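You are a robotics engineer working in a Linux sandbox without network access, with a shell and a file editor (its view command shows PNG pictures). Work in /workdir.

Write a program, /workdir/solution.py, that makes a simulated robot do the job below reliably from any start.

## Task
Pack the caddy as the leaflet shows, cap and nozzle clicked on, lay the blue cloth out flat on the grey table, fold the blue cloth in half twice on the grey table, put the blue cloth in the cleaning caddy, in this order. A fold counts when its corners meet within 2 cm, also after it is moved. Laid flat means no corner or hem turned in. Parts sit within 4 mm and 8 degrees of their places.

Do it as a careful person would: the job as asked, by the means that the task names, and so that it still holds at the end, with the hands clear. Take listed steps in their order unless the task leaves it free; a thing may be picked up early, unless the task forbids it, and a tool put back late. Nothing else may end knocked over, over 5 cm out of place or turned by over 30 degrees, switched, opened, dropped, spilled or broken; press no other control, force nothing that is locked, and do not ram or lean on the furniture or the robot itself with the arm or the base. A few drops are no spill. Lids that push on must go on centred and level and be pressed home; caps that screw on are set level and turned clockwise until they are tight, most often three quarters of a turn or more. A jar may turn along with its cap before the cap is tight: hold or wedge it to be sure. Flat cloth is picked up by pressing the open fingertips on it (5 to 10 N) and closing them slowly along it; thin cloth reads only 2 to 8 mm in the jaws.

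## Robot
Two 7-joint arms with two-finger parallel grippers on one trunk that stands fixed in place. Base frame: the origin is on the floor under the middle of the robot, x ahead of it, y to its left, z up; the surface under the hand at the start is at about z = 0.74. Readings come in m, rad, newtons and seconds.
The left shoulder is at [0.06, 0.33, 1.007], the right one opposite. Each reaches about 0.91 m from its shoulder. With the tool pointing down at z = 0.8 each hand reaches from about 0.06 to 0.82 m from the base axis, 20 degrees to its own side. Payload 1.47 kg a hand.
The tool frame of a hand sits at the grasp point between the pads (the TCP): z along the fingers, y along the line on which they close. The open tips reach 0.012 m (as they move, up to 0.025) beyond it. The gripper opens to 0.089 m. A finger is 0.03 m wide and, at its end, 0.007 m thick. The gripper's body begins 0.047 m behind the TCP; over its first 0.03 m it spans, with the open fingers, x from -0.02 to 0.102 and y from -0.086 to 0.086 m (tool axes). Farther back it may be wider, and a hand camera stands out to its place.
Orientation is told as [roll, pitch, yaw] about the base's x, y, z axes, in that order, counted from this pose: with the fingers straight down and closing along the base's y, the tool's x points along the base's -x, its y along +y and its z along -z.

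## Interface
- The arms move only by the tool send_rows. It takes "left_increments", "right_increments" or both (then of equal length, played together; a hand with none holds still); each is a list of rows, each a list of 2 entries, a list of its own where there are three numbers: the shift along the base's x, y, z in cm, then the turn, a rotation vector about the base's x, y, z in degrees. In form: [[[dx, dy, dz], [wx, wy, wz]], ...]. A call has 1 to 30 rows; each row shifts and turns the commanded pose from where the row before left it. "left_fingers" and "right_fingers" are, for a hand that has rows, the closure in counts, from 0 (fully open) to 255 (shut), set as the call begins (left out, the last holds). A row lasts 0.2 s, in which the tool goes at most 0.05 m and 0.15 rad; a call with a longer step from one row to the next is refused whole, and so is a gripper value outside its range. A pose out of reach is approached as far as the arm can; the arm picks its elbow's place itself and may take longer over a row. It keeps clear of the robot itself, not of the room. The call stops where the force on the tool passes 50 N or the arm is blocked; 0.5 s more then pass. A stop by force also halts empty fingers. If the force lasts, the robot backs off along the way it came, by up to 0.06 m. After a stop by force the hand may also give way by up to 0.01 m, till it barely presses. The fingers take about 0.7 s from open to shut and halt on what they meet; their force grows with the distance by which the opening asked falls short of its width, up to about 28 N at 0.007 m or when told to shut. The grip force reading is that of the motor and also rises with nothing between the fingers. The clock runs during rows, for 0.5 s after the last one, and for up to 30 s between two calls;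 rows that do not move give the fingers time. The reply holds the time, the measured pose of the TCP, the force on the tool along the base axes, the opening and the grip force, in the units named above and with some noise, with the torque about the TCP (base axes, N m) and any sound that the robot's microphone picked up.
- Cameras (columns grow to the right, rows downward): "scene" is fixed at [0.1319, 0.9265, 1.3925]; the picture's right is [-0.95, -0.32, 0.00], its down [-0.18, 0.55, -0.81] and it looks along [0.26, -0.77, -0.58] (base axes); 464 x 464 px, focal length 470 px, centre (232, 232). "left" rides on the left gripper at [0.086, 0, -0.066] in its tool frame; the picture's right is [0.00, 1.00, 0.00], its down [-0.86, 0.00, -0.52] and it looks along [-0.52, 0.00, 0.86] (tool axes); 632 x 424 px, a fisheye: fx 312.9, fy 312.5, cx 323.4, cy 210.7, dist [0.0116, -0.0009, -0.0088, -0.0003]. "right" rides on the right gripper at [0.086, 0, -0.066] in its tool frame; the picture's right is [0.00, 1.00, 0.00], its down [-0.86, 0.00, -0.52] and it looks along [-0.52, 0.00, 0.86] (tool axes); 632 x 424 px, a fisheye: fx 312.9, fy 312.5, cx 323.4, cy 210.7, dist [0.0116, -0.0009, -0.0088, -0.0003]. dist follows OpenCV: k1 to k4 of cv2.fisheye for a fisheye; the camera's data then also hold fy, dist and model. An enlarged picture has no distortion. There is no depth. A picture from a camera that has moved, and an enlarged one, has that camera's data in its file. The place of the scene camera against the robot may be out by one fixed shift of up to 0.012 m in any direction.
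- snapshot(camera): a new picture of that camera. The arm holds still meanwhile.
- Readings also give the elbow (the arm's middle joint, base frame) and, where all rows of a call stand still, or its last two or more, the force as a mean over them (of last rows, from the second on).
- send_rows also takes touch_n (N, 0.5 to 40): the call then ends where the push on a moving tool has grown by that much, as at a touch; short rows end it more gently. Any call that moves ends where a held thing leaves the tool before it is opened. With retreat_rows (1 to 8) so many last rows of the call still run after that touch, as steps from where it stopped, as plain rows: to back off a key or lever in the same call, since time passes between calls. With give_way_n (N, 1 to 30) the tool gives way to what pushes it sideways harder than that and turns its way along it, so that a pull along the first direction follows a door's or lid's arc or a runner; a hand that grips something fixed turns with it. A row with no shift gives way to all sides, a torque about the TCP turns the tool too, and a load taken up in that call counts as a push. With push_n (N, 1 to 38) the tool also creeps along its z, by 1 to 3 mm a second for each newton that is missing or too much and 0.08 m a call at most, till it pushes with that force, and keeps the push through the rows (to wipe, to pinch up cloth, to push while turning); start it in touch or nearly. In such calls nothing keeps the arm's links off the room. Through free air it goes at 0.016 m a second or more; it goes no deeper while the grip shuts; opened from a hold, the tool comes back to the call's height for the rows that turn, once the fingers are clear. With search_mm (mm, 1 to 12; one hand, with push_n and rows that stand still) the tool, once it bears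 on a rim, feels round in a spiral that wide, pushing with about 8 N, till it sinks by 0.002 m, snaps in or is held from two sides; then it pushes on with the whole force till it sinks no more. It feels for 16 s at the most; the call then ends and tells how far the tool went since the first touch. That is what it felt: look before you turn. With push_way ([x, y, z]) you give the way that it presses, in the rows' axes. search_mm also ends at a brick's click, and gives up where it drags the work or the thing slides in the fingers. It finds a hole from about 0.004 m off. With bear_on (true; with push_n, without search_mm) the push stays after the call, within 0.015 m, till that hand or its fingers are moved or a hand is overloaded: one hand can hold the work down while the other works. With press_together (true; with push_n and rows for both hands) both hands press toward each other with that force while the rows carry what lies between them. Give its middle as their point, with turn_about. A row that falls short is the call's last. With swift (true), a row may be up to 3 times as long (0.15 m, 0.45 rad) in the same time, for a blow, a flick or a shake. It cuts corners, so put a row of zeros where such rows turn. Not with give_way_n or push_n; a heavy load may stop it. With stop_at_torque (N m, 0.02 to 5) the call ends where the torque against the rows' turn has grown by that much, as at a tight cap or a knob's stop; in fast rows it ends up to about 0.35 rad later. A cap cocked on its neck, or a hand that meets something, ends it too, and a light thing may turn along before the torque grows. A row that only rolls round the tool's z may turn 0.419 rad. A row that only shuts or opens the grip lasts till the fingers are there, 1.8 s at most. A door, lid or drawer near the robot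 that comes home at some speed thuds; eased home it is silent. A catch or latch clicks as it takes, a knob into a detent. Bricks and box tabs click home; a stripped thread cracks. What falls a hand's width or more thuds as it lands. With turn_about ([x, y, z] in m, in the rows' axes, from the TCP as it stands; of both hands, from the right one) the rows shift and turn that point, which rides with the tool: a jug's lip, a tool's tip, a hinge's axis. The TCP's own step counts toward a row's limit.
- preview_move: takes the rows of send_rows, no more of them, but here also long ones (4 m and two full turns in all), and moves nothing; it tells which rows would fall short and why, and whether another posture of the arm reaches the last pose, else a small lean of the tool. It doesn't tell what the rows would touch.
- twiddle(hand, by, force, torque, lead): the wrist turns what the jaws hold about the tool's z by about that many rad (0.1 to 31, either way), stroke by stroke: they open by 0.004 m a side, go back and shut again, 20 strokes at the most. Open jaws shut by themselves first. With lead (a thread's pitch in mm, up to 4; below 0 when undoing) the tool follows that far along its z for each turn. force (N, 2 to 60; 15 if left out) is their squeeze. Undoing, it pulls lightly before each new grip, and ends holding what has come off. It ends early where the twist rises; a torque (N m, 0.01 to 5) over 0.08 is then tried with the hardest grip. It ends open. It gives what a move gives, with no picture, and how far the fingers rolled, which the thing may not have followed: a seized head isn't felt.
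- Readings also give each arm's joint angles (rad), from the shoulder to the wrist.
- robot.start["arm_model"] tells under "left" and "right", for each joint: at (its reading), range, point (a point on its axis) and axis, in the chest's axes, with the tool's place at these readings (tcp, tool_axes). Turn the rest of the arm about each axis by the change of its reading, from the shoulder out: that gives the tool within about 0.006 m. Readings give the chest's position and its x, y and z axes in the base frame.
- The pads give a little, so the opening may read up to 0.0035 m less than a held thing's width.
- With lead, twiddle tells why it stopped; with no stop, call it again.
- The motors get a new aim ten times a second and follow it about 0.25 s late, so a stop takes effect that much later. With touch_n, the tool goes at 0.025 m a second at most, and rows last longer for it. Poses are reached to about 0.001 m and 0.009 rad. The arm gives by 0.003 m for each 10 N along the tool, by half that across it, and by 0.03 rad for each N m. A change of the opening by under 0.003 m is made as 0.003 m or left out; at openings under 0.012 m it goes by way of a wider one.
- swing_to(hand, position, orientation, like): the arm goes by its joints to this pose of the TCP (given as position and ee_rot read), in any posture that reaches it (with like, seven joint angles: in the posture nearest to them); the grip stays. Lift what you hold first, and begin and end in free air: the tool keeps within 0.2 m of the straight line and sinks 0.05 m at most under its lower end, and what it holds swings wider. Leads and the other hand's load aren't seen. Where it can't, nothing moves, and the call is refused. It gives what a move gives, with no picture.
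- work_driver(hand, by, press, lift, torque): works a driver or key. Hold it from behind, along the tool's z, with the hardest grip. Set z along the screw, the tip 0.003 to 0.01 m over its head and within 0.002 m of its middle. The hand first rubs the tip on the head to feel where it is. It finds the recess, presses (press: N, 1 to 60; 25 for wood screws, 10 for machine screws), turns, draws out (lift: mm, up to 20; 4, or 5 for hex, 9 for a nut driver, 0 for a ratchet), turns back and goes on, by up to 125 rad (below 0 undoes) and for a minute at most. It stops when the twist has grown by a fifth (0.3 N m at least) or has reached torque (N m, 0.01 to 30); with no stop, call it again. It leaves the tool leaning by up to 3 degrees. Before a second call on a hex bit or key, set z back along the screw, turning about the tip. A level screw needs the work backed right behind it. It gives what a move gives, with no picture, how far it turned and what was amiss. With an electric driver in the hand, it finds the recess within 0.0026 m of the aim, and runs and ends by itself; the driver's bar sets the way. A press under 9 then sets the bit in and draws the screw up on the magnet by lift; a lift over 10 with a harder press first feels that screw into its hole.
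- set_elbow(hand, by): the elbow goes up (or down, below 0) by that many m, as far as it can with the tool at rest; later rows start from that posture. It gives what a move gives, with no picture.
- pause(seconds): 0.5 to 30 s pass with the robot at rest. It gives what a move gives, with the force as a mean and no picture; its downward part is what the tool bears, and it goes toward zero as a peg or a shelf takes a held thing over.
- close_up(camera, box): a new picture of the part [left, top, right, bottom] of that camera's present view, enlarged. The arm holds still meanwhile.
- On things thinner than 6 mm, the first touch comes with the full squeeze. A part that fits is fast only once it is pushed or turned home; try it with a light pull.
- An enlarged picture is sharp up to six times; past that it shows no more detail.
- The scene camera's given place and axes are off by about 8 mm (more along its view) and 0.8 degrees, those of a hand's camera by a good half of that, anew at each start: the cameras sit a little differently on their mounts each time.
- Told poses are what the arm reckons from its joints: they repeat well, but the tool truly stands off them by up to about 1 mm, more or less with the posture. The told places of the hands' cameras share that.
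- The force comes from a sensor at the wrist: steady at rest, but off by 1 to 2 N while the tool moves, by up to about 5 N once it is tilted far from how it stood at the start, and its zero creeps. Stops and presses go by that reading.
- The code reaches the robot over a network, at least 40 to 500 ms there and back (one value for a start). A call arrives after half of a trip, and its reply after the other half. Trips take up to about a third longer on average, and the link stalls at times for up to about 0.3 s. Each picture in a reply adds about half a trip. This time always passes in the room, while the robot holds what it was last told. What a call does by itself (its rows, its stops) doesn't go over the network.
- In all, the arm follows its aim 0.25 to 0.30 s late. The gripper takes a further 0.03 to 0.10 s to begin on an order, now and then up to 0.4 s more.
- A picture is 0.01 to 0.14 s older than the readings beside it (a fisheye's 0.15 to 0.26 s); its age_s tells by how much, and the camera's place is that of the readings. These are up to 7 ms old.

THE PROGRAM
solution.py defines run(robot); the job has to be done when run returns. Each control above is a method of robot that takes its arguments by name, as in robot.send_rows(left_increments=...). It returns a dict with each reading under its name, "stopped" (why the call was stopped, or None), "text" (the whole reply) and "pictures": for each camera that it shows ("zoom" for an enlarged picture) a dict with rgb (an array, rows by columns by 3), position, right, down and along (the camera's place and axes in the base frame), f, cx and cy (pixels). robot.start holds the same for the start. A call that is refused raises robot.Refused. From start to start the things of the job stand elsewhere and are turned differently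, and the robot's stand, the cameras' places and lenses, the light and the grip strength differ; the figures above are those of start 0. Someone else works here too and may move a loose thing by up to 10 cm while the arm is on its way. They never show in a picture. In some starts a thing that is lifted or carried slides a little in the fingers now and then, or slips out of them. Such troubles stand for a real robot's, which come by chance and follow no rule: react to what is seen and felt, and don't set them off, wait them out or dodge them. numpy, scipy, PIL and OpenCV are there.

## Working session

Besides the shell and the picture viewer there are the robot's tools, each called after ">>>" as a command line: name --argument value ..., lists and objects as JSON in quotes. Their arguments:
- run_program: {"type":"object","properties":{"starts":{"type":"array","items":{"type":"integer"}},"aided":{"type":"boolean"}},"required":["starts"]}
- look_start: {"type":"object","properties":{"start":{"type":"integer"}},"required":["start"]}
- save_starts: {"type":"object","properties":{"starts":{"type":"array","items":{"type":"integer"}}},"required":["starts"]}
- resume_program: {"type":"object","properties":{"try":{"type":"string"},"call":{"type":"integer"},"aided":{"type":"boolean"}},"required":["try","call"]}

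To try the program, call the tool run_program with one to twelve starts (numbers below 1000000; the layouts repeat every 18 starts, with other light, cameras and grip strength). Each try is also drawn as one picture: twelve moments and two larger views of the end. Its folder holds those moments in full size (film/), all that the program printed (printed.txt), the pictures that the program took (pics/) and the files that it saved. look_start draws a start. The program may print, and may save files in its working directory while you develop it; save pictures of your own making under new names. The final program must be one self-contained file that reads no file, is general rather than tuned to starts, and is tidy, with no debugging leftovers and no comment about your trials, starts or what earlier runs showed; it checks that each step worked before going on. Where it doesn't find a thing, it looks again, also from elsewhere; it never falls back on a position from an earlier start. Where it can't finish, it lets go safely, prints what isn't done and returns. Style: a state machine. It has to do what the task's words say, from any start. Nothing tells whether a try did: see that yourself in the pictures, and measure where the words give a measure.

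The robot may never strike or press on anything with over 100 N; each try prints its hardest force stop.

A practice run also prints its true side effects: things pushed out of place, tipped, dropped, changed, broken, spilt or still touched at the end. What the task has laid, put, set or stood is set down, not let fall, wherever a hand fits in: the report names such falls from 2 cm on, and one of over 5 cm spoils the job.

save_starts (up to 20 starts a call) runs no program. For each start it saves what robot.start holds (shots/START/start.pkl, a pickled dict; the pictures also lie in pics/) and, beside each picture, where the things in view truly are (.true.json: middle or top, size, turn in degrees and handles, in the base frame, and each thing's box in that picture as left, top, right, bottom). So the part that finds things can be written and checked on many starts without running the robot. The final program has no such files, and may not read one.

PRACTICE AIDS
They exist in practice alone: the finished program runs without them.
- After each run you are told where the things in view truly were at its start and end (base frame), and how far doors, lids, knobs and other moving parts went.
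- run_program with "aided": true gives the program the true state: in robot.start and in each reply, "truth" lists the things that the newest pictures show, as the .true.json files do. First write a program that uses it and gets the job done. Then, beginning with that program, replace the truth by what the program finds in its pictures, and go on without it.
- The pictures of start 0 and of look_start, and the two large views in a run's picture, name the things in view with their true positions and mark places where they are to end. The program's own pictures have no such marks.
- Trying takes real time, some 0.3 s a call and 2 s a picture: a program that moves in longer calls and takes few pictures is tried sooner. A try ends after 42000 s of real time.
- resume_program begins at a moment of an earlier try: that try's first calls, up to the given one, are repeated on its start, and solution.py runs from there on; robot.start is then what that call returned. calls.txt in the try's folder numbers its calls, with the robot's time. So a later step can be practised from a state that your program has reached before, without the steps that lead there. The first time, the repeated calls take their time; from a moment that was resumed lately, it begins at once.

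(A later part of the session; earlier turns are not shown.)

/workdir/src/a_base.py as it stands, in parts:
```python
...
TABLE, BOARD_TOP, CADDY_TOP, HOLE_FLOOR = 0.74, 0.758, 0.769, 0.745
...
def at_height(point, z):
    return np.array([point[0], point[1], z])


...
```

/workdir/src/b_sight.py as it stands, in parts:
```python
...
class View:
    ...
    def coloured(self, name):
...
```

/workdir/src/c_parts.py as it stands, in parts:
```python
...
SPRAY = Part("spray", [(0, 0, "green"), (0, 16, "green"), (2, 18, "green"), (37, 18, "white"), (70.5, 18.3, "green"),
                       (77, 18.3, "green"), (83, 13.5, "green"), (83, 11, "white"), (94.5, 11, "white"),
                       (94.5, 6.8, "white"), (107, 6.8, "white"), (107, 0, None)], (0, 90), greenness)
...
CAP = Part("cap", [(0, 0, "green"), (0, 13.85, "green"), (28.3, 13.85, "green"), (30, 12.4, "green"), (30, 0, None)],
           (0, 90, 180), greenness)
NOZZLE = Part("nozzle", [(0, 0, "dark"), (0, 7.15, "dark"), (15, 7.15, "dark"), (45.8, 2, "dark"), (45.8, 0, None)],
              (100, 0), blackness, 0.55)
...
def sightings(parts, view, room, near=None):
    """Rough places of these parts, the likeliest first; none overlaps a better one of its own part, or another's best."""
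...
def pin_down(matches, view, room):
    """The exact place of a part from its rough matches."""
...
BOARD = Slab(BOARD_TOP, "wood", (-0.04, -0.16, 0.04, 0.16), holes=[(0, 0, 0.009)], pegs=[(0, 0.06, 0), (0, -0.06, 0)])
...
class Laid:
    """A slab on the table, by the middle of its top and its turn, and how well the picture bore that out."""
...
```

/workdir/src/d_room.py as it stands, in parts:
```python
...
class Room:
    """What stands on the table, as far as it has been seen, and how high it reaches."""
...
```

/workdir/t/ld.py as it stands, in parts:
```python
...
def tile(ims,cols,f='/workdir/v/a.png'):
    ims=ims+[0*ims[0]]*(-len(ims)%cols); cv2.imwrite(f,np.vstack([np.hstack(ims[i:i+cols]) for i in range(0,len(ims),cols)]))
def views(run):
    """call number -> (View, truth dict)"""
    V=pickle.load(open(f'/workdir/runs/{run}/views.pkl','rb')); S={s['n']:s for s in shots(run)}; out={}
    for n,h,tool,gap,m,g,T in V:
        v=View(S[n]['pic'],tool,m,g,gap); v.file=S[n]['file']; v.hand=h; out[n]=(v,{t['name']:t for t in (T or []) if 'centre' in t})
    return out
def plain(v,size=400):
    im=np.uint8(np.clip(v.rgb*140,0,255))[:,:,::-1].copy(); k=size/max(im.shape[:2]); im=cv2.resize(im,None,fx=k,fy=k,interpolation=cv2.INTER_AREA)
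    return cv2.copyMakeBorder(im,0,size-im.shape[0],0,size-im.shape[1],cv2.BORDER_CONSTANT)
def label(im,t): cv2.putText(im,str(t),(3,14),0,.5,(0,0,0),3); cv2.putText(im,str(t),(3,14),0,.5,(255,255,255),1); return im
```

```bash
cd /workdir; cat exp/lib10.py exp/lib11.py; cat exp/e11.py
```

```text
def mm(v): return np.round(1000*np.asarray(v)).astype(int)
def rep(tag):
    t=truth('blue cloth'); C=np.array(t['own_corners']); m=C.mean(0); m[2]=C[:,2].min()
    say('REP',tag,'xy',spread(C),'3d',round(1000*max(np.linalg.norm(p-q) for p in C for q in C)),mm(C-m).tolist(),'at',mm(m),'open',t['lies_open'],'top',t['top_z']); return C
def fold_m1(yc,C,xo=.50):
    b=B[0]; gap=.04; inn=.015; e=unit(at_height(C[2]-C[3],0)); n=np.cross(e,UP)
    P={'left':C[3]+.018*e+inn*n,'right':C[2]-.018*e+inn*n}; R={'left':tool_axes(azimuth_of(e)),'right':tool_axes(azimuth_of(-e))}
    go({h:[(at_height(P[h],.80),R[h])] for h in HANDS},gaps={h:gap for h in HANDS}); pinch(HANDS,plain=True); corners('pinched')
    w=np.linalg.norm(b.at('left')-b.at('right'))/2
    go({h:[(b.at(h)+[0,0,.03],None),([.52,yc+SG[h]*w,1.0],IN[h]),([xo,yc+SG[h]*w,1.125],None)] for h in HANDS},.04,{h:0 for h in HANDS}); corners('hang')
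    rel(HANDS,[(0,1.118),(.01,1.085),(.06,1.045),(.20,.915),(.16,.885),(.12,.845)],-X,.03); show(b,'over'); C=corners('over')
    e2=unit(at_height(C[1]-C[0],0)); o=np.cross(UP,e2); mid=(C[0]+C[1])/2
    A={h:mid-SG[h]*w*e2-.040*o for h in HANDS}
    go({h:[(at_height(A[h]-.012*o,.825),None),(at_height(A[h],.81),None)] for h in HANDS},.02); corners('held')
    let_go(HANDS,o); C=corners('FOLD1'); say('miss1',mm(C[3]-C[0]),mm(C[2]-C[1])); return C
def fold_two(C1,far,g,lean,steps,hh,a,gr=.03,speed=.01,pat=True):
    b=B[0]; near=other(far); mv,tg=((1,2),(0,3)) if far=='left' else ((0,3),(1,2))
    A_,B_=C1[list(mv)].mean(0),C1[list(tg)].mean(0)
    e=unit(at_height(A_-B_,0)); o=np.cross(e,UP); o=o*np.sign(o[0])
    E=A_+e*abs((C1[mv[0]]-C1[mv[1]])@e)/2-o*abs((C1[mv[0]]-C1[mv[1]])@o)/2
    inn=g/2-.005-.024*np.sin(np.radians(lean))
    P={far:E-.016*o-inn*e,near:E-.141*o-inn*e}
    R={far:leaning(tool_axes(azimuth_of(o)),e,lean),near:leaning(tool_axes(azimuth_of(-o)),e,lean)}
    in_line(o,P,R,g); plough(HANDS,e,g,steps,.002+g/2*np.sin(np.radians(lean))); corners('pinched')
    P={h:b.at(h) for h in HANDS}; lat=(P[far]-A_)@o; dep=(A_-P[far])@e; say('depth',mm(dep))
    def target(C): return {h:at_height(C[list(tg)].mean(0)+(dep+a)*e+lat*o+P[h]-P[far],.766) for h in HANDS}
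    z0=b.at(far)[2]; A=target(C1); arc=lambda h,s,z:(at_height(P[h]+s*(A[h]-P[h]),z),None)
    H=.175-dep-.015
    go({h:[arc(h,.02,z0+.02),arc(h,.2,z0+.75*H),arc(h,.5,z0+H),arc(h,.8,z0+.62*H)] for h in HANDS},.025,{h:0 for h in HANDS}); show(b,'over')
    A=target(corners('over')); zl=.7655+hh
    go({h:[(at_height(A[h]+.012*e,zl+.015),None),(at_height(A[h],zl),None)] for h in HANDS},.02); show(b,'down'); say('joints',b.joints('left'),b.joints('right')); rep('held')
    b.still(HANDS,2,{h:gr for h in HANDS}); rep('opened')
    go({h:[(b.at(h)-(dep+gr/2+.012)*e,None)] for h in HANDS},speed); rep('wiped')
    go({h:[(b.at(h)+[0,0,.04],None)] for h in HANDS},gaps={h:0 for h in HANDS}); C=rep('FOLD2')
    if pat:
        top=C[list(mv)].mean(0); Q=top+.014*e-.016*o; Q={h:Q+P[h]-P[far] for h in HANDS}
        go({h:[(at_height(Q[h],.81),None)] for h in HANDS}); press(HANDS,.006,12); rep('pressed')
        go({h:[(b.at(h)+[0,0,.04],None)] for h in HANDS}); C=rep('PATTED')
    go({near:[(b.at(near)+[-.02,0,.08],None)],far:[(b.at(far)+[.02,0,.08],None)]},gaps={h:.085 for h in HANDS})
    go({'left':[([b.at('left')[0],.33,1.0],None)],'right':[([b.at('right')[0],-.15,.92],None)]})
    return -e,o
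def carry2(robot,end,o,kind,g,lean=6,steps=4):
    """end: outward at the end edge, o: outward at the open side"""
    b=B[0]; h='right'; C=corners('before carry'); tray,holes=tray_of(robot); side=np.cross(UP,holes); m=C.mean(0); arm=b.arms[h]
    c=np.array(truth('blue cloth')['centre']); inn=g/2-.005-.024*np.sin(np.radians(lean))
    if kind=='diag':
        out=unit(end+o); P=m+out*(((C-m)@out).max()-inn); ways=[unit(-holes+s*side) for s in(1,-1)]; ahead=.127; tip=P+inn*out
    elif kind=='side':
        out=o; P=m+out*(((C-m)@out).max()-inn)-.02*end; ways=[side,-side,-holes]; ahead=.09; tip=P+inn*out
    elif kind=='loop':
        out=-end; P=m-.085*o+out*(.172-inn); ways=[side,-side,-holes]; ahead=.09; tip=P+inn*out
    lat=(tip-c)@np.cross(UP,out) if kind!='diag' else 0.; best=None
    for s1 in(1,-1):
        for d in ways:
            R0=leaning(tool_axes(azimuth_of(s1*np.cross(UP,out))),out,lean); R1=tool_axes(azimuth_of(s1*np.cross(UP,d)))
            score=min(arm.ease(at_height(P,.77),R0),arm.ease(at_height(tray-.15*d,1.0),R1),arm.ease(at_height(tray+.12*d,.8),R1))
            if score>0: score=min(score,.3)-.05*abs(arm.posture(at_height(P,.9),R0)[6]-arm.posture(at_height(tray,.9),R1)[6])+1
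            if best is None or score>best[0]: best=(score,R0,R1,d)
    score,R0,R1,d=best; say('entry',d,score,'lat',lat)
    go({h:b.crossing(h,at_height(P,.86),R0)},gaps={h:g}); go({h:[(at_height(P,.81),None)]})
    plough([h],out,g,steps,.003+g/2*np.sin(np.radians(lean))); rep('pinched')
    L={'diag':.25,'side':.23,'loop':.185}[kind]-g; T=tray+lat*np.cross(UP,d)
    go({h:[(b.at(h)+[0,0,.03],None),(at_height(b.at(h)-.4*L*out,.77+.6*L),None),(at_height(b.at(h)-.6*L*out,.83+L),None)]},.03,{h:0}); show(b,'up',[h]); rep('up')
    zoom(b,'scene',b.at(h)-[0,0,.08],70)
    back=ahead+.02
    go({h:b.crossing(h,at_height(T-back*d,.83+L),R1)},.035)
    tf=ahead-g+.005
    go({h:[(at_height(T+t*d,z),None) for t,z in[(-back,.785+L),(-back+.03,.76+L),(-back+.08,.73+L),(tf-.03,.84),(tf,.825)]]},.025); show(b,'in',[h]); rep('in')
    let_go([h],d,.05,.06); go({h:[(b.at(h)+[0,0,.10],None)]})
    go({h:[(at_height(tray,.96),None)]},gaps={h:.088}); zoom(b,h,tray,190)
    C=rep('END'); say('centre',mm(np.array(truth('blue cloth')['centre'])-tray))
    Q=C.mean(0)-.014*unit(at_height(C.mean(0)-tray,0))
    go({h:[(at_height(Q,.82),None)]},gaps={h:0}); press([h],.011,12); go({h:[(b.at(h)+[0,0,.06],None)]}); rep('ENDPAT')
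def plough2(hem,out,cam,g=.048,lean=4,steps=3,push=5,off=.005,final=0.):
    b=B[0]; hs=list(hem); R={h:leaning(tool_axes(azimuth_of(cam[h])),out,lean) for h in hs}
    P={h:tcp_for(at_height(hem[h]+off*out,.7403),R[h],g,out) for h in hs}
    go({h:[(at_height(b.at(h),.88),None)]+b.crossing(h,[P[h][0],b.at(h)[1]+(SG[h]*.03 if len(hs)>1 else 0),.90],R[h]) for h in hs},gaps={h:g for h in hs})
    go({h:[(P[h]+.09*UP,R[h]),(P[h]+.012*UP,None),(P[h]+.003*UP,None)] for h in hs})
    go({h:[(P[h]-.001*UP,None)]*3 for h in hs},push_n=push); show(b,'pressed',hs)
    for k in range(1,steps):
        go({h:[(b.at(h)-out*g/steps/2,None)] for h in hs},gaps={h:g*(1-k/steps) for h in hs},push_n=push); show(b,'step',hs)
    go({h:[(b.at(h)-out*(g/steps-.006)/2+.001*UP,None)]*2 for h in hs},gaps={h:final for h in hs}); show(b,'shut',hs)
def fold_m1(yc,C,xo=.49):
    b=B[0]; gap=.04; inn=.015; e=unit(at_height(C[2]-C[3],0)); n=np.cross(e,UP)
    m,f=best_line(C); nn=np.cross(UP,f); e0=unit(at_height(C[1]-C[0],0)); o0=np.cross(e0,UP)
    aim={h:[(C[i]-2*((C[i]-m)@nn)*nn-C[j])@v for v in(o0,e0)] for h,i,j in(('left',3,0),('right',2,1))}; say('aim',mm(list(aim.values())).tolist())
    P={'left':C[3]+.018*e+inn*n,'right':C[2]-.018*e+inn*n}; R={'left':tool_axes(azimuth_of(e)),'right':tool_axes(azimuth_of(-e))}
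    go({h:[(at_height(P[h],.80),R[h])] for h in HANDS},gaps={h:gap for h in HANDS}); pinch(HANDS,plain=True); corners('pinched')
    w=np.linalg.norm(b.at('left')-b.at('right'))/2
    go({h:[(b.at(h)+[0,0,.03],None),([.52,yc+SG[h]*w,1.0],IN[h]),([xo,yc+SG[h]*w,1.125],None)] for h in HANDS},.04,{h:0 for h in HANDS})
    rel(HANDS,[(0,1.118),(.01,1.085),(.06,1.045),(.20,.915),(.16,.885),(.12,.845)],-X,.03); show(b,'over'); C=corners('over')
    e2=unit(at_height(C[1]-C[0],0)); o=np.cross(UP,e2)
    T={h:C[j]+aim[h][0]*o+aim[h][1]*e2 for h,j in(('left',0),('right',1))}; e3=unit(at_height(T['right']-T['left'],0)); o=np.cross(UP,e3); mid=(T['left']+T['right'])/2
    A={h:mid-SG[h]*w*e3-.041*o for h in HANDS}; R={'left':tool_axes(azimuth_of(e3)),'right':tool_axes(azimuth_of(-e3))}
    go({h:[(at_height(A[h]-.012*o,.825),R[h]),(at_height(A[h],.81),None)] for h in HANDS},.02); corners('held')
    let_go(HANDS,o); C=corners('FOLD1'); say('miss1',mm(C[3]-C[0]),mm(C[2]-C[1])); return C
def take_end(C1,g=.048):
    b=B[0]; A_,B_=(C1[0]+C1[3])/2,(C1[1]+C1[2])/2; e=unit(at_height(A_-B_,0)); o=np.cross(e,UP)
    E=A_+e*abs((C1[0]-C1[3])@e)/2-o*abs((C1[0]-C1[3])@o)/2
    plough2({'left':E-.014*o,'right':E-.141*o},e,{'left':o,'right':-o},g); corners('pinched')
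    return e,o,(b.at('left')-A_)@o,(A_-tip_of('left',-e))@e
def arc_pass(T,R,e,pts,g=.04):
    go({h:[(tcp_for(T[h]-t*e+z*UP,R[h],g,e),None) for t,z in pts] for h in T},.012)
ARC=[(.005,.006),(.011,.011),(.019,.013)]
def fold_s1(C1,kind,z0,extra):
    b=B[0]; e,o,lat,dep=take_end(C1); say('depth',mm(dep),'lat',mm(lat))
    P={h:b.at(h) for h in HANDS}; R={h:b.pose(h)[1] for h in HANDS}
    def target(C): return {h:at_height((C[1]+C[2])/2+(dep+extra)*e+lat*o+P[h]-P['left'],.766) for h in HANDS}
    A=target(C1); H=.175-dep-.015; arc=lambda h,s,z:(at_height(P[h]+s*(A[h]-P[h]),.767+z),None)
    go({h:[arc(h,.02,.02),arc(h,.2,.75*H),arc(h,.5,H),arc(h,.8,.62*H)] for h in HANDS},.025,{h:0 for h in HANDS})
    b.call('set_elbow',hand='left',by=.15); show(b,'over'); say('joints',b.joints('left'),b.reading['left_elbow'])
    A=target(corners('over')); T={h:at_height(A[h]+.003*e,.748+z0) for h in HANDS}
    go({h:[(tcp_for(T[h]+.012*e+.015*UP,R[h],.005,e),None),(tcp_for(T[h],R[h],.005,e),None)] for h in HANDS},.02); show(b,'down'); rep('held')
    if kind in 'AB':
        for g in(.018,.030,.040): go({h:[(tcp_for(T[h],R[h],g,e),None)] for h in HANDS},gaps={h:g for h in HANDS})
        rep('opened')
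        arc_pass(T,R,e,ARC+([(.029,.010),(.040,.003-z0),(.054,.003-z0),(.058,.03)] if kind=='A' else [(.045,.012),(.05,.03)]))
    else: go({h:[(b.at(h)-.065*e,None),(b.at(h)-.07*e+.03*UP,None)] for h in HANDS},.02,{h:.03 for h in HANDS})
    C=rep('PASS1'); tip_pic('left',150,-60)
    if kind!='A':
        T={h:at_height((C[1]+C[2])/2+.05*e+lat*o+P[h]-P['left'],.752) for h in HANDS}
        go({h:[(tcp_for(T[h]+.03*UP,R[h],.04,e),None)] for h in HANDS},gaps={h:.04 for h in HANDS})
        arc_pass(T,R,e,[(0,0),(.015,0),(.022,.005),(.030,.008),(.040,.004),(.050,-.001),(.064,-.001),(.068,.03)]); rep('PASS2'); tip_pic('left',150,-60)
    return -e,o
def fold_s2(C1,drag,zd,crease):
    b=B[0]
    if crease:
        A_,B_=(C1[0]+C1[3])/2,(C1[1]+C1[2])/2; e=unit(at_height(A_-B_,0)); o=np.cross(e,UP)
        for s in(.13,.055):
            Q={'left':A_-.165*o-(.175-s)*e,'right':B_-.165*o+(.175-s)*e}
            go({h:[(at_height(b.at(h),.81),None),(at_height(Q[h],.81),OUT[h] if 0 else None),(at_height(Q[h],.770),None)] for h in HANDS},gaps={h:0 for h in HANDS}) if s>.1 else None
        go({h:[(at_height(b.at(h),.82),None)] for h in HANDS}); C1=corners('creased')
    e,o,lat,dep=take_end(C1); say('depth',mm(dep),'lat',mm(lat))
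    P={h:b.at(h) for h in HANDS}; R={'left':tool_axes(azimuth_of(o)),'right':tool_axes(azimuth_of(-o))}
    go({h:[(P[h]+.03*UP,None),(at_height(P[h]-.08*e,.98),R[h]),(at_height(P[h]-.06*e,1.08),None),(at_height(P[h]+.01*e,1.115),None)] for h in HANDS},.035,{h:0 for h in HANDS}); corners('hang')
    lag={1.03:.085,1.0:.125}[zd]
    rel(HANDS,[(.01,1.08),(.05,1.045),(lag,zd),(lag+drag,zd)],-e,.025); corners('dragged')
    b.call('set_elbow',hand='left',by=.15)
    rel(HANDS,[(.20-lag,.915),(.16-lag,.885),(.12-lag,.85)],-e,.03); show(b,'over'); C=corners('over'); tip_pic('left',205,-90)
    A={h:(C[1]+C[2])/2-(dep+.004)*e+lat*o+P[h]-P['left'] for h in HANDS}
    go({h:[(at_height(A[h]-.012*e,.83),None),(at_height(A[h],.815),None)] for h in HANDS},.02); rep('held')
    let_go(HANDS,e); rep('PASS1'); tip_pic('left',205,-90)
    return e,o
def leave():
    b=B[0]
    go({'right':[(b.at('right')+[-.02,0,.08],None)],'left':[(b.at('left')+[.02,0,.08],None)]},gaps={h:.085 for h in HANDS})
    go({'left':[([b.at('left')[0],.33,1.0],None)],'right':[([b.at('right')[0],min(-.1,b.at('right')[1]),.92],None)]})
def carry3(robot,diag,cg,depth,final):
    b=B[0]; h='right'; C=corners('before carry')
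    tray,holes=tray_of(robot); side=np.cross(UP,holes); m=C.mean(0)
    P=m-diag*depth; best=None; arm=b.arms[h]
    for s1 in(1,-1):
        for s2 in(1,-1):
            d=unit(-holes+s2*side); a0=azimuth_of(s1*diag); a1=a0+azimuth_of(d)-azimuth_of(diag)
            R0,R1=tool_axes(a0),tool_axes(a1)
            score=min(arm.ease(at_height(P,.77),R0),arm.ease(at_height(P,.9),R0),arm.ease(at_height(tray-.15*d,1.0),R1),arm.ease(at_height(tray+.14*d,.8),R1))
            if score>0: score=min(score,.3)-.05*abs(arm.posture(at_height(P,.9),R0)[6]-arm.posture(at_height(tray,.9),R1)[6])+1
            if best is None or score>best[0]: best=(score,R0,R1,d,a0)
    score,R0,R1,d,a0=best; say('entry',d,score)
    go({h:b.crossing(h,at_height(P,.85),R0)},gaps={h:cg}); z=.7403+tip_len(cg)
    go({h:[(at_height(P,z+.012),None),(at_height(P,z+.003),None)]}); go({h:[(at_height(P,z-.001),None)]*3},push_n=5); show(b,'pressed',[h])
    b.still([h],2,{h:final},push_n=5); show(b,'shut',[h]); rep('pinched')
    go({h:[(b.at(h)+[0,0,.03],None),(at_height(b.at(h)-.08*diag,.91),None),(at_height(b.at(h)-.12*diag,1.04),None)]},.03); show(b,'up',[h]); rep('up')
    go({h:b.crossing(h,at_height(tray-.16*d,1.04),R1)},.035); tf=.127-depth+.005
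    go({h:[(at_height(tray+t*d,z),None) for t,z in[(-.16,1.0),(-.13,.975),(-.07,.94),(tf-.03,.825),(tf,.80)]]},.025); show(b,'in',[h]); rep('in')
    let_go([h],d,.01,.06); go({h:[(b.at(h)+[0,0,.05],None)]}); C=rep('END'); tip_pic(h,205,-90)
    Q=C.mean(0)-.016*d
    go({h:[(at_height(Q,.82),None),(at_height(Q,.777),None),(at_height(Q,.777),None),(at_height(Q,.87),None)]},.02,{h:0}); rep('ENDPAT'); tip_pic(h,205,-90)
VAR={9:('A',.002,0,(.07,.014,0)),27:('B',.002,0,(.08,.02,0)),45:('C',.003,0,(.085,.024,.008)),
     16:('A',.005,0,(.08,.02,.008)),34:('B',.005,0,(.085,.024,0)),52:('C',.006,0,(.07,.014,.008)),
     10:('S',.05,1.03,0,(.07,.014,0)),28:('S',.09,1.03,0,(.08,.02,0)),46:('S',.07,1.0,0,(.085,.024,.008)),
     7:('S',.09,1.0,0,(.08,.02,.008)),25:('S',.07,1.03,1,(.085,.024,0)),43:('S',.07,1.0,1,(.07,.014,.008))}
def experiment(robot):
    v=VAR[START]; say('layout',START%18,v)
    b,yc,C=lay_flat(robot); C=fold_m1(yc,C)
    end,o=fold_s2(C,*v[1:4]) if v[0]=='S' else fold_s1(C,*v[:3])
    leave(); C=rep('FOLD2')
    if spread(C)<45: carry3(robot,unit(end+o),*v[-1])
```

```bash
cd /workdir; cat t/pl.py; echo ------; cat t/ld.py; echo ------; cat t/ed.py; echo -----; cat lg.sh mkp.sh; ls runs | tail -30 | tr '\n' ' '; ls shots | tr '\n' ' '
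```

```text
exec(open('/workdir/t/ld.py').read())
SH=np.array([[.06,.33,1],[.06,-.33,1]])
class Rb: start=pickle.load(open('/workdir/shots/0/start.pkl','rb'))
def desc(h): return 'az%d ln%d c%.2f%s'%(np.degrees(azimuth_of(np.cross(UP,-h.R[:,1])))%360,np.degrees(np.arctan2(h.R[2,0],-h.R[2,2])),h.cost,'' if h.opening-.015>t.grip.width(part) else ' TIGHT')
for st in [int(a) for a in sys.argv[1:]] or (1,2,4,5,6,8,9,10,11,12,14,16):
    S,T=load20(st); f=f'/workdir/t/room{st}.pkl'; room=Room(SH)
    if not os.path.exists(f):
        for slab,vs in((CADDY,(S[1],S[3])),(BOARD,(S[0],S[2]))):
            room.slabs[slab]=max((fit_slab(spot_slab(slab,s['view'],room),s['view'],s['view'].fingers) for s in vs),key=lambda l:l.score)
        for s in S[:4]: room.see_cloth(s['view'])
        P={}
        for n,vs in partviews(S).items():
            c=np.array(T[n]['centre']); p=max((pin_down(m,s['view'],room) for s in vs for m in spot(PN[n],s['view'],room,near=c)[:2]),key=lambda p:p.score-50*np.linalg.norm(p.centre-c)); P[n]=(p.centre,p.axis)
        pickle.dump(([(l.centre,l.yaw) for l in room.slabs.values()],room.cloth,P),open(f,'wb'))
    L,room.cloth,P=pickle.load(open(f,'rb')); room.slabs={s:Laid(s,*l) for s,l in zip((CADDY,BOARD),L)}; room.parts={PN[n]:Placed(PN[n],*v) for n,v in P.items()}
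    b=Body(Rb); print('layout',st)
    for part in PARTS:
        t0=time.time(); pl=Planner(b,room,part); placed=room.parts[part]; line='  %s t%d'%(part.name,np.degrees(placed.tilt))
        for k in range(3):
            t=pl.plan(placed,1-k/2)
            if t is None: line+=' NO PLAN'; break
            line+=' || %s g%d %.2f: %s > %s'%(t.hand[0],np.degrees(t.grip.slant),t.cost,desc(t.pick),desc(t.place))+('' if t.final else ' @%.2f,%.2f'%tuple(t.target.centre[:2]))
            if t.final: break
            placed=t.target
        print(line,'%.1fs'%(time.time()-t0)); room.parts[part]=pl.seat; room.packed.add(part)
------
import sys,glob,json,pickle,os,time
for _f in sorted(glob.glob('/workdir/src/[a-f]_*.py')):
    if 'old' not in _f: exec(compile(open(_f).read(),_f,'exec'))
np.set_printoptions(precision=4,suppress=True,linewidth=200)
def shots(run):
    calls=[]; last=None
    for c in pickle.load(open(f'/workdir/runs/{run}/calls.pkl','rb')):
        if 'left_position' in c[3]: last=c[3]
        if c[1] in('snapshot','close_up'): calls.append((c[0],c[1],c[2],{**(last or {}),**c[3]}))
    files=[f for f in sorted(glob.glob(f'/workdir/runs/{run}/pics/*.png'),key=lambda f:int(os.path.basename(f).split('_')[0])) if not os.path.basename(f).startswith('000_')]
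    out=[]
    for c,f in zip(calls,files):
        d=json.load(open(f[:-4]+'.json')); d['rgb']=cv2.imread(f)[:,:,::-1].copy(); h=c[2]['camera']; r=c[3]
        pose=None if h=='scene' else (np.array(r[h+'_position']),Rotation.from_euler('xyz',r[h+'_ee_rot']).as_matrix()@TOOL_DOWN)
        out.append(dict(pic=d,hand=h,pose=pose,file=f,reading=r,n=c[0],args=c[2]))
    return out
def sample(img,px):
    px=np.asarray(px,np.float32); sh=px.shape[:-1]; p=px.reshape(-1,sh[-1],2)
    return cv2.remap(img,p[...,0],p[...,1],cv2.INTER_LINEAR,borderMode=cv2.BORDER_REPLICATE).reshape(sh+img.shape[2:])
CAM=np.array([.0864,0,-.066])
def corrected(s,m):
    v=View(s['pic']); R=s['pose'][1]; v.origin=v.origin+R@m[:3]; v.axes=v.axes@turn(R@m[3:6]).T
    if len(m)>6: v.focal=v.focal*(1+m[6])
    return v

def calibrated(run,cache={}):
    S=shots(run); out={}
    for h in HANDS:
        own=[s for s in S if s['hand']==h]; grey=table_grey(View(own[0]['pic']))
        m0=rough_mount(View(own[0]['pic'],own[0]['pose'],grey=grey)); m,met=fine_mount([s['pic'] for s in own[3:5]],own[3]['pose'],m0,grey); out[h]=(m0,m,met,grey)
        for s in own: s['view']=View(s['pic'],s['pose'],m,grey)
    return S,out
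NAMES=['screen spray','air blower','spray cap','blower nozzle','keyboard brush']
def partviews(S):
    out={n:[] for n in NAMES}; k=-1
    for s in S[10:]:
        if s['hand']=='right': k+=1
        else: out[NAMES[k]].append(s)
    return out
def load20(st):
    f=f'/workdir/t/c{st}.pkl'; S=shots(f'020_start{st}')
    if not os.path.exists(f): pickle.dump(calibrated(f'020_start{st}')[1],open(f,'wb'))
    o=pickle.load(open(f,'rb'))
    for s in S: s['view']=View(s['pic'],s['pose'],o[s['hand']][1],o[s['hand']][3])
    return S,pickle.load(open(f'/workdir/runs/020_start{st}/T.pkl','rb'))
PN=dict(zip(NAMES,(SPRAY,BLOWER,CAP,NOZZLE,BRUSH)))
def overlay(v,p,size=500,margin=25):
    im=np.uint8(np.clip(v.rgb*140,0,255))[:,:,::-1].copy(); P,N=p.outline(v); off,fall=edge_offsets(v,p.part.edge_image(v,p.cover(v)),P,N,.0015)
    px=v.pixels(P); a=v.pixels(p.rings()).reshape(-1,2); lo,hi=a.min(0)-margin,a.max(0)+margin; w=(hi-lo).max(); lo=(lo+hi)/2-w/2; k=size/w
    im=cv2.warpAffine(im,np.float32([[k,0,-lo[0]*k],[0,k,-lo[1]*k]]),(size,size))
    for q,o,f in zip(px,off,fall): cv2.circle(im,tuple(np.int32((q-lo)*k+.5)),1,(255,255,255) if abs(o)<.0003 and f>.05 else (255,0,255) if f>.05 else (255,128,0),-1)
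    return im
def tile(ims,cols,f='/workdir/v/a.png'):
    ims=ims+[0*ims[0]]*(-len(ims)%cols); cv2.imwrite(f,np.vstack([np.hstack(ims[i:i+cols]) for i in range(0,len(ims),cols)]))
def views(run):
    """call number -> (View, truth dict)"""
    V=pickle.load(open(f'/workdir/runs/{run}/views.pkl','rb')); S={s['n']:s for s in shots(run)}; out={}
    for n,h,tool,gap,m,g,T in V:
        v=View(S[n]['pic'],tool,m,g,gap); v.file=S[n]['file']; v.hand=h; out[n]=(v,{t['name']:t for t in (T or []) if 'centre' in t})
    return out
def plain(v,size=400):
    im=np.uint8(np.clip(v.rgb*140,0,255))[:,:,::-1].copy(); k=size/max(im.shape[:2]); im=cv2.resize(im,None,fx=k,fy=k,interpolation=cv2.INTER_AREA)
    return cv2.copyMakeBorder(im,0,size-im.shape[0],0,size-im.shape[1],cv2.BORDER_CONSTANT)
def label(im,t): cv2.putText(im,str(t),(3,14),0,.5,(0,0,0),3); cv2.putText(im,str(t),(3,14),0,.5,(255,255,255),1); return im
------
def sub(f,a,b,n=1):
    s=open(f).read(); assert s.count(a)>=1,(f,a); open(f,'w').write(s.replace(a,b) if n==0 else s.replace(a,b,n))
def func(f,name,new):
    """replace a def (method or function) by new text"""
    import re
    s=open(f).read(); m=re.search(r'^( *)def %s\('%name,s,re.M); assert m,(f,name); ind=len(m.group(1)); lines=s[m.start():].split('\n'); k=1
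    while k<len(lines) and (not lines[k].strip() or len(lines[k])-len(lines[k].lstrip())>ind): k+=1
    while not lines[k-1].strip(): k-=1
    open(f,'w').write(s[:m.start()]+new.strip('\n')+'\n'+'\n'.join(lines[k:]))
A,B,C,D,E,F,G,H=['/workdir/src/'+n+'.py' for n in('a_base','b_sight','c_parts','d_room','e_plan','f_cloth','g_pack','h_fold')]
-----
#!/bin/bash
# lg.sh run from_regex [count]
grep -v "parts \|slab\|calib\|the force on the tool changed" runs/$1/log.txt | sed -n "/$2/,\$p" | head -${3:-40} | sed -E 's/ real=[0-9]+//; s/ +/ /g; s/(0\.[0-9]{3})[0-9]/\1/g' | cut -c1-${4:-190}
#!/bin/bash
cd /workdir; cat src/a_base.py src/b_*.py src/c_parts.py src/d_room.py src/e_*.py src/f_*.py src/g_*.py src/h_*.py src/dev.py src/dev2.py "$@" 2>/dev/null > solution.py; python3 -m py_compile solution.py
020_start6 020_start8 020_start9 021_start0 021_start3 021_start7 022_start0 022_start1 022_start10 022_start11 022_start2 022_start3 022_start4 022_start5 022_start6 022_start7 022_start8 022_start9 023_start1 023_start10 023_start12 023_start13 023_start14 023_start15 023_start16 023_start17 023_start4 023_start5 023_start8 023_start9 0 1 10 11 12 13 14 15 16 17 18 19 2 20 3 36 37 38 4 5 6 7 8 9 
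```

```bash
cd /workdir; cat > t/q6.py <<'E'
exec(open('/workdir/t/ld.py').read())
SH=np.array([[.06,.33,1],[.06,-.33,1]])
ims=[]
for run,n,part,name in(('023_start14',26,SPRAY,'screen spray'),('023_start12',130,NOZZLE,'blower nozzle'),('023_start5',92,NOZZLE,'blower nozzle'),('023_start13',93,NOZZLE,'blower nozzle')):
    V=views(run); v,T=V[n]; room=Room(SH); t=T[name]; c=np.array(t['centre']); print(run,n,t)
    b=T.get([k for k in T if 'board' in k and 'key' not in k][0]) if any('board' in k and 'key' not in k for k in T) else None
    if b: room.slabs[BOARD]=Laid(BOARD,at_height(b['centre'],BOARD_TOP),np.radians(b['yaw'])); print(b)
    for rivals in ({part},{part,CAP}):
        for m in sightings(rivals,v,room,c):
            p=pin_down(m,v,room); print('  ',len(rivals),m[0].part.name,'%.2f'%m[0].score,np.round(1000*(m[0].centre-c)),'-> %.2f'%p.score,np.round(1000*(p.centre-c),1),round(np.degrees(p.tilt)))
    im=plain(v); ims.append(label(im,run)); e=np.zeros(v.rgb.shape,np.uint8)
    for k,col in enumerate(('dark','green','white')): e[...,k]=255*v.coloured(col)
    k=400/max(e.shape[:2]); e=cv2.resize(e,None,fx=k,fy=k); ims.append(cv2.copyMakeBorder(e,0,400-e.shape[0],0,400-e.shape[1],0))
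tile(ims,4)
E
python3 t/q6.py
```

```text
023_start14 26 {'name': 'screen spray', 'centre': [0.359, -0.101, 0.759], 'size': [0.037, 0.037, 0.107], 'yaw': 120.0, 'tilt': 90, 'foot_top_z': [0.737, 0.78]}
   2 cap 0.67 [60. 34. -5.] -> 0.17 [58.2 32.7 -5.1] 90
   2 cap 0.59 [-8. -4. -5.] -> 0.17 [-7.1 -5.5 -5.1] 90
023_start12 130 {'name': 'blower nozzle', 'centre': [0.424, 0.266, 0.746], 'size': [0.015, 0.015, 0.046], 'yaw': -140.0, 'tilt': 100, 'foot_top_z': [0.733, 0.759]}
{'name': 'parts board', 'centre': [0.513, 0.323, 0.753], 'size': [0.08, 0.32, 0.027], 'yaw': -102.0, 'tilt': 0, 'foot_top_z': [0.74, 0.767]}
   1 nozzle 0.61 [-0. 23. 17.] -> 0.33 [14.9 22.3 -0.1] 100
   2 nozzle 0.61 [-0. 23. 17.] -> 0.33 [14.9 22.3 -0.1] 100
023_start5 92 {'name': 'blower nozzle', 'centre': [0.205, 0.307, 0.746], 'size': [0.015, 0.015, 0.046], 'yaw': -29.0, 'tilt': 100, 'foot_top_z': [0.732, 0.76]}
{'name': 'parts board', 'centre': [0.393, 0.349, 0.753], 'size': [0.08, 0.32, 0.027], 'yaw': -86.0, 'tilt': 0, 'foot_top_z': [0.74, 0.767]}
   1 nozzle 0.50 [22. 20. -0.] -> 0.24 [20.8 20.  -0.1] 100
   2 nozzle 0.50 [22. 20. -0.] -> 0.24 [20.8 20.  -0.1] 100
023_start13 93 {'name': 'blower nozzle', 'centre': [0.348, 0.271, 0.764], 'size': [0.015, 0.015, 0.046], 'yaw': 99.0, 'tilt': 100, 'foot_top_z': [0.751, 0.777]}
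{'name': 'parts board', 'centre': [0.382, 0.275, 0.753], 'size': [0.08, 0.32, 0.027], 'yaw': -84.0, 'tilt': 0, 'foot_top_z': [0.74, 0.767]}
   1 nozzle 0.65 [ 2.  2. -0.] -> 0.88 [ 0.9  0.8 -0.1] 100
   2 nozzle 0.65 [ 2.  2. -0.] -> 0.88 [ 0.9  0.8 -0.1] 100
```

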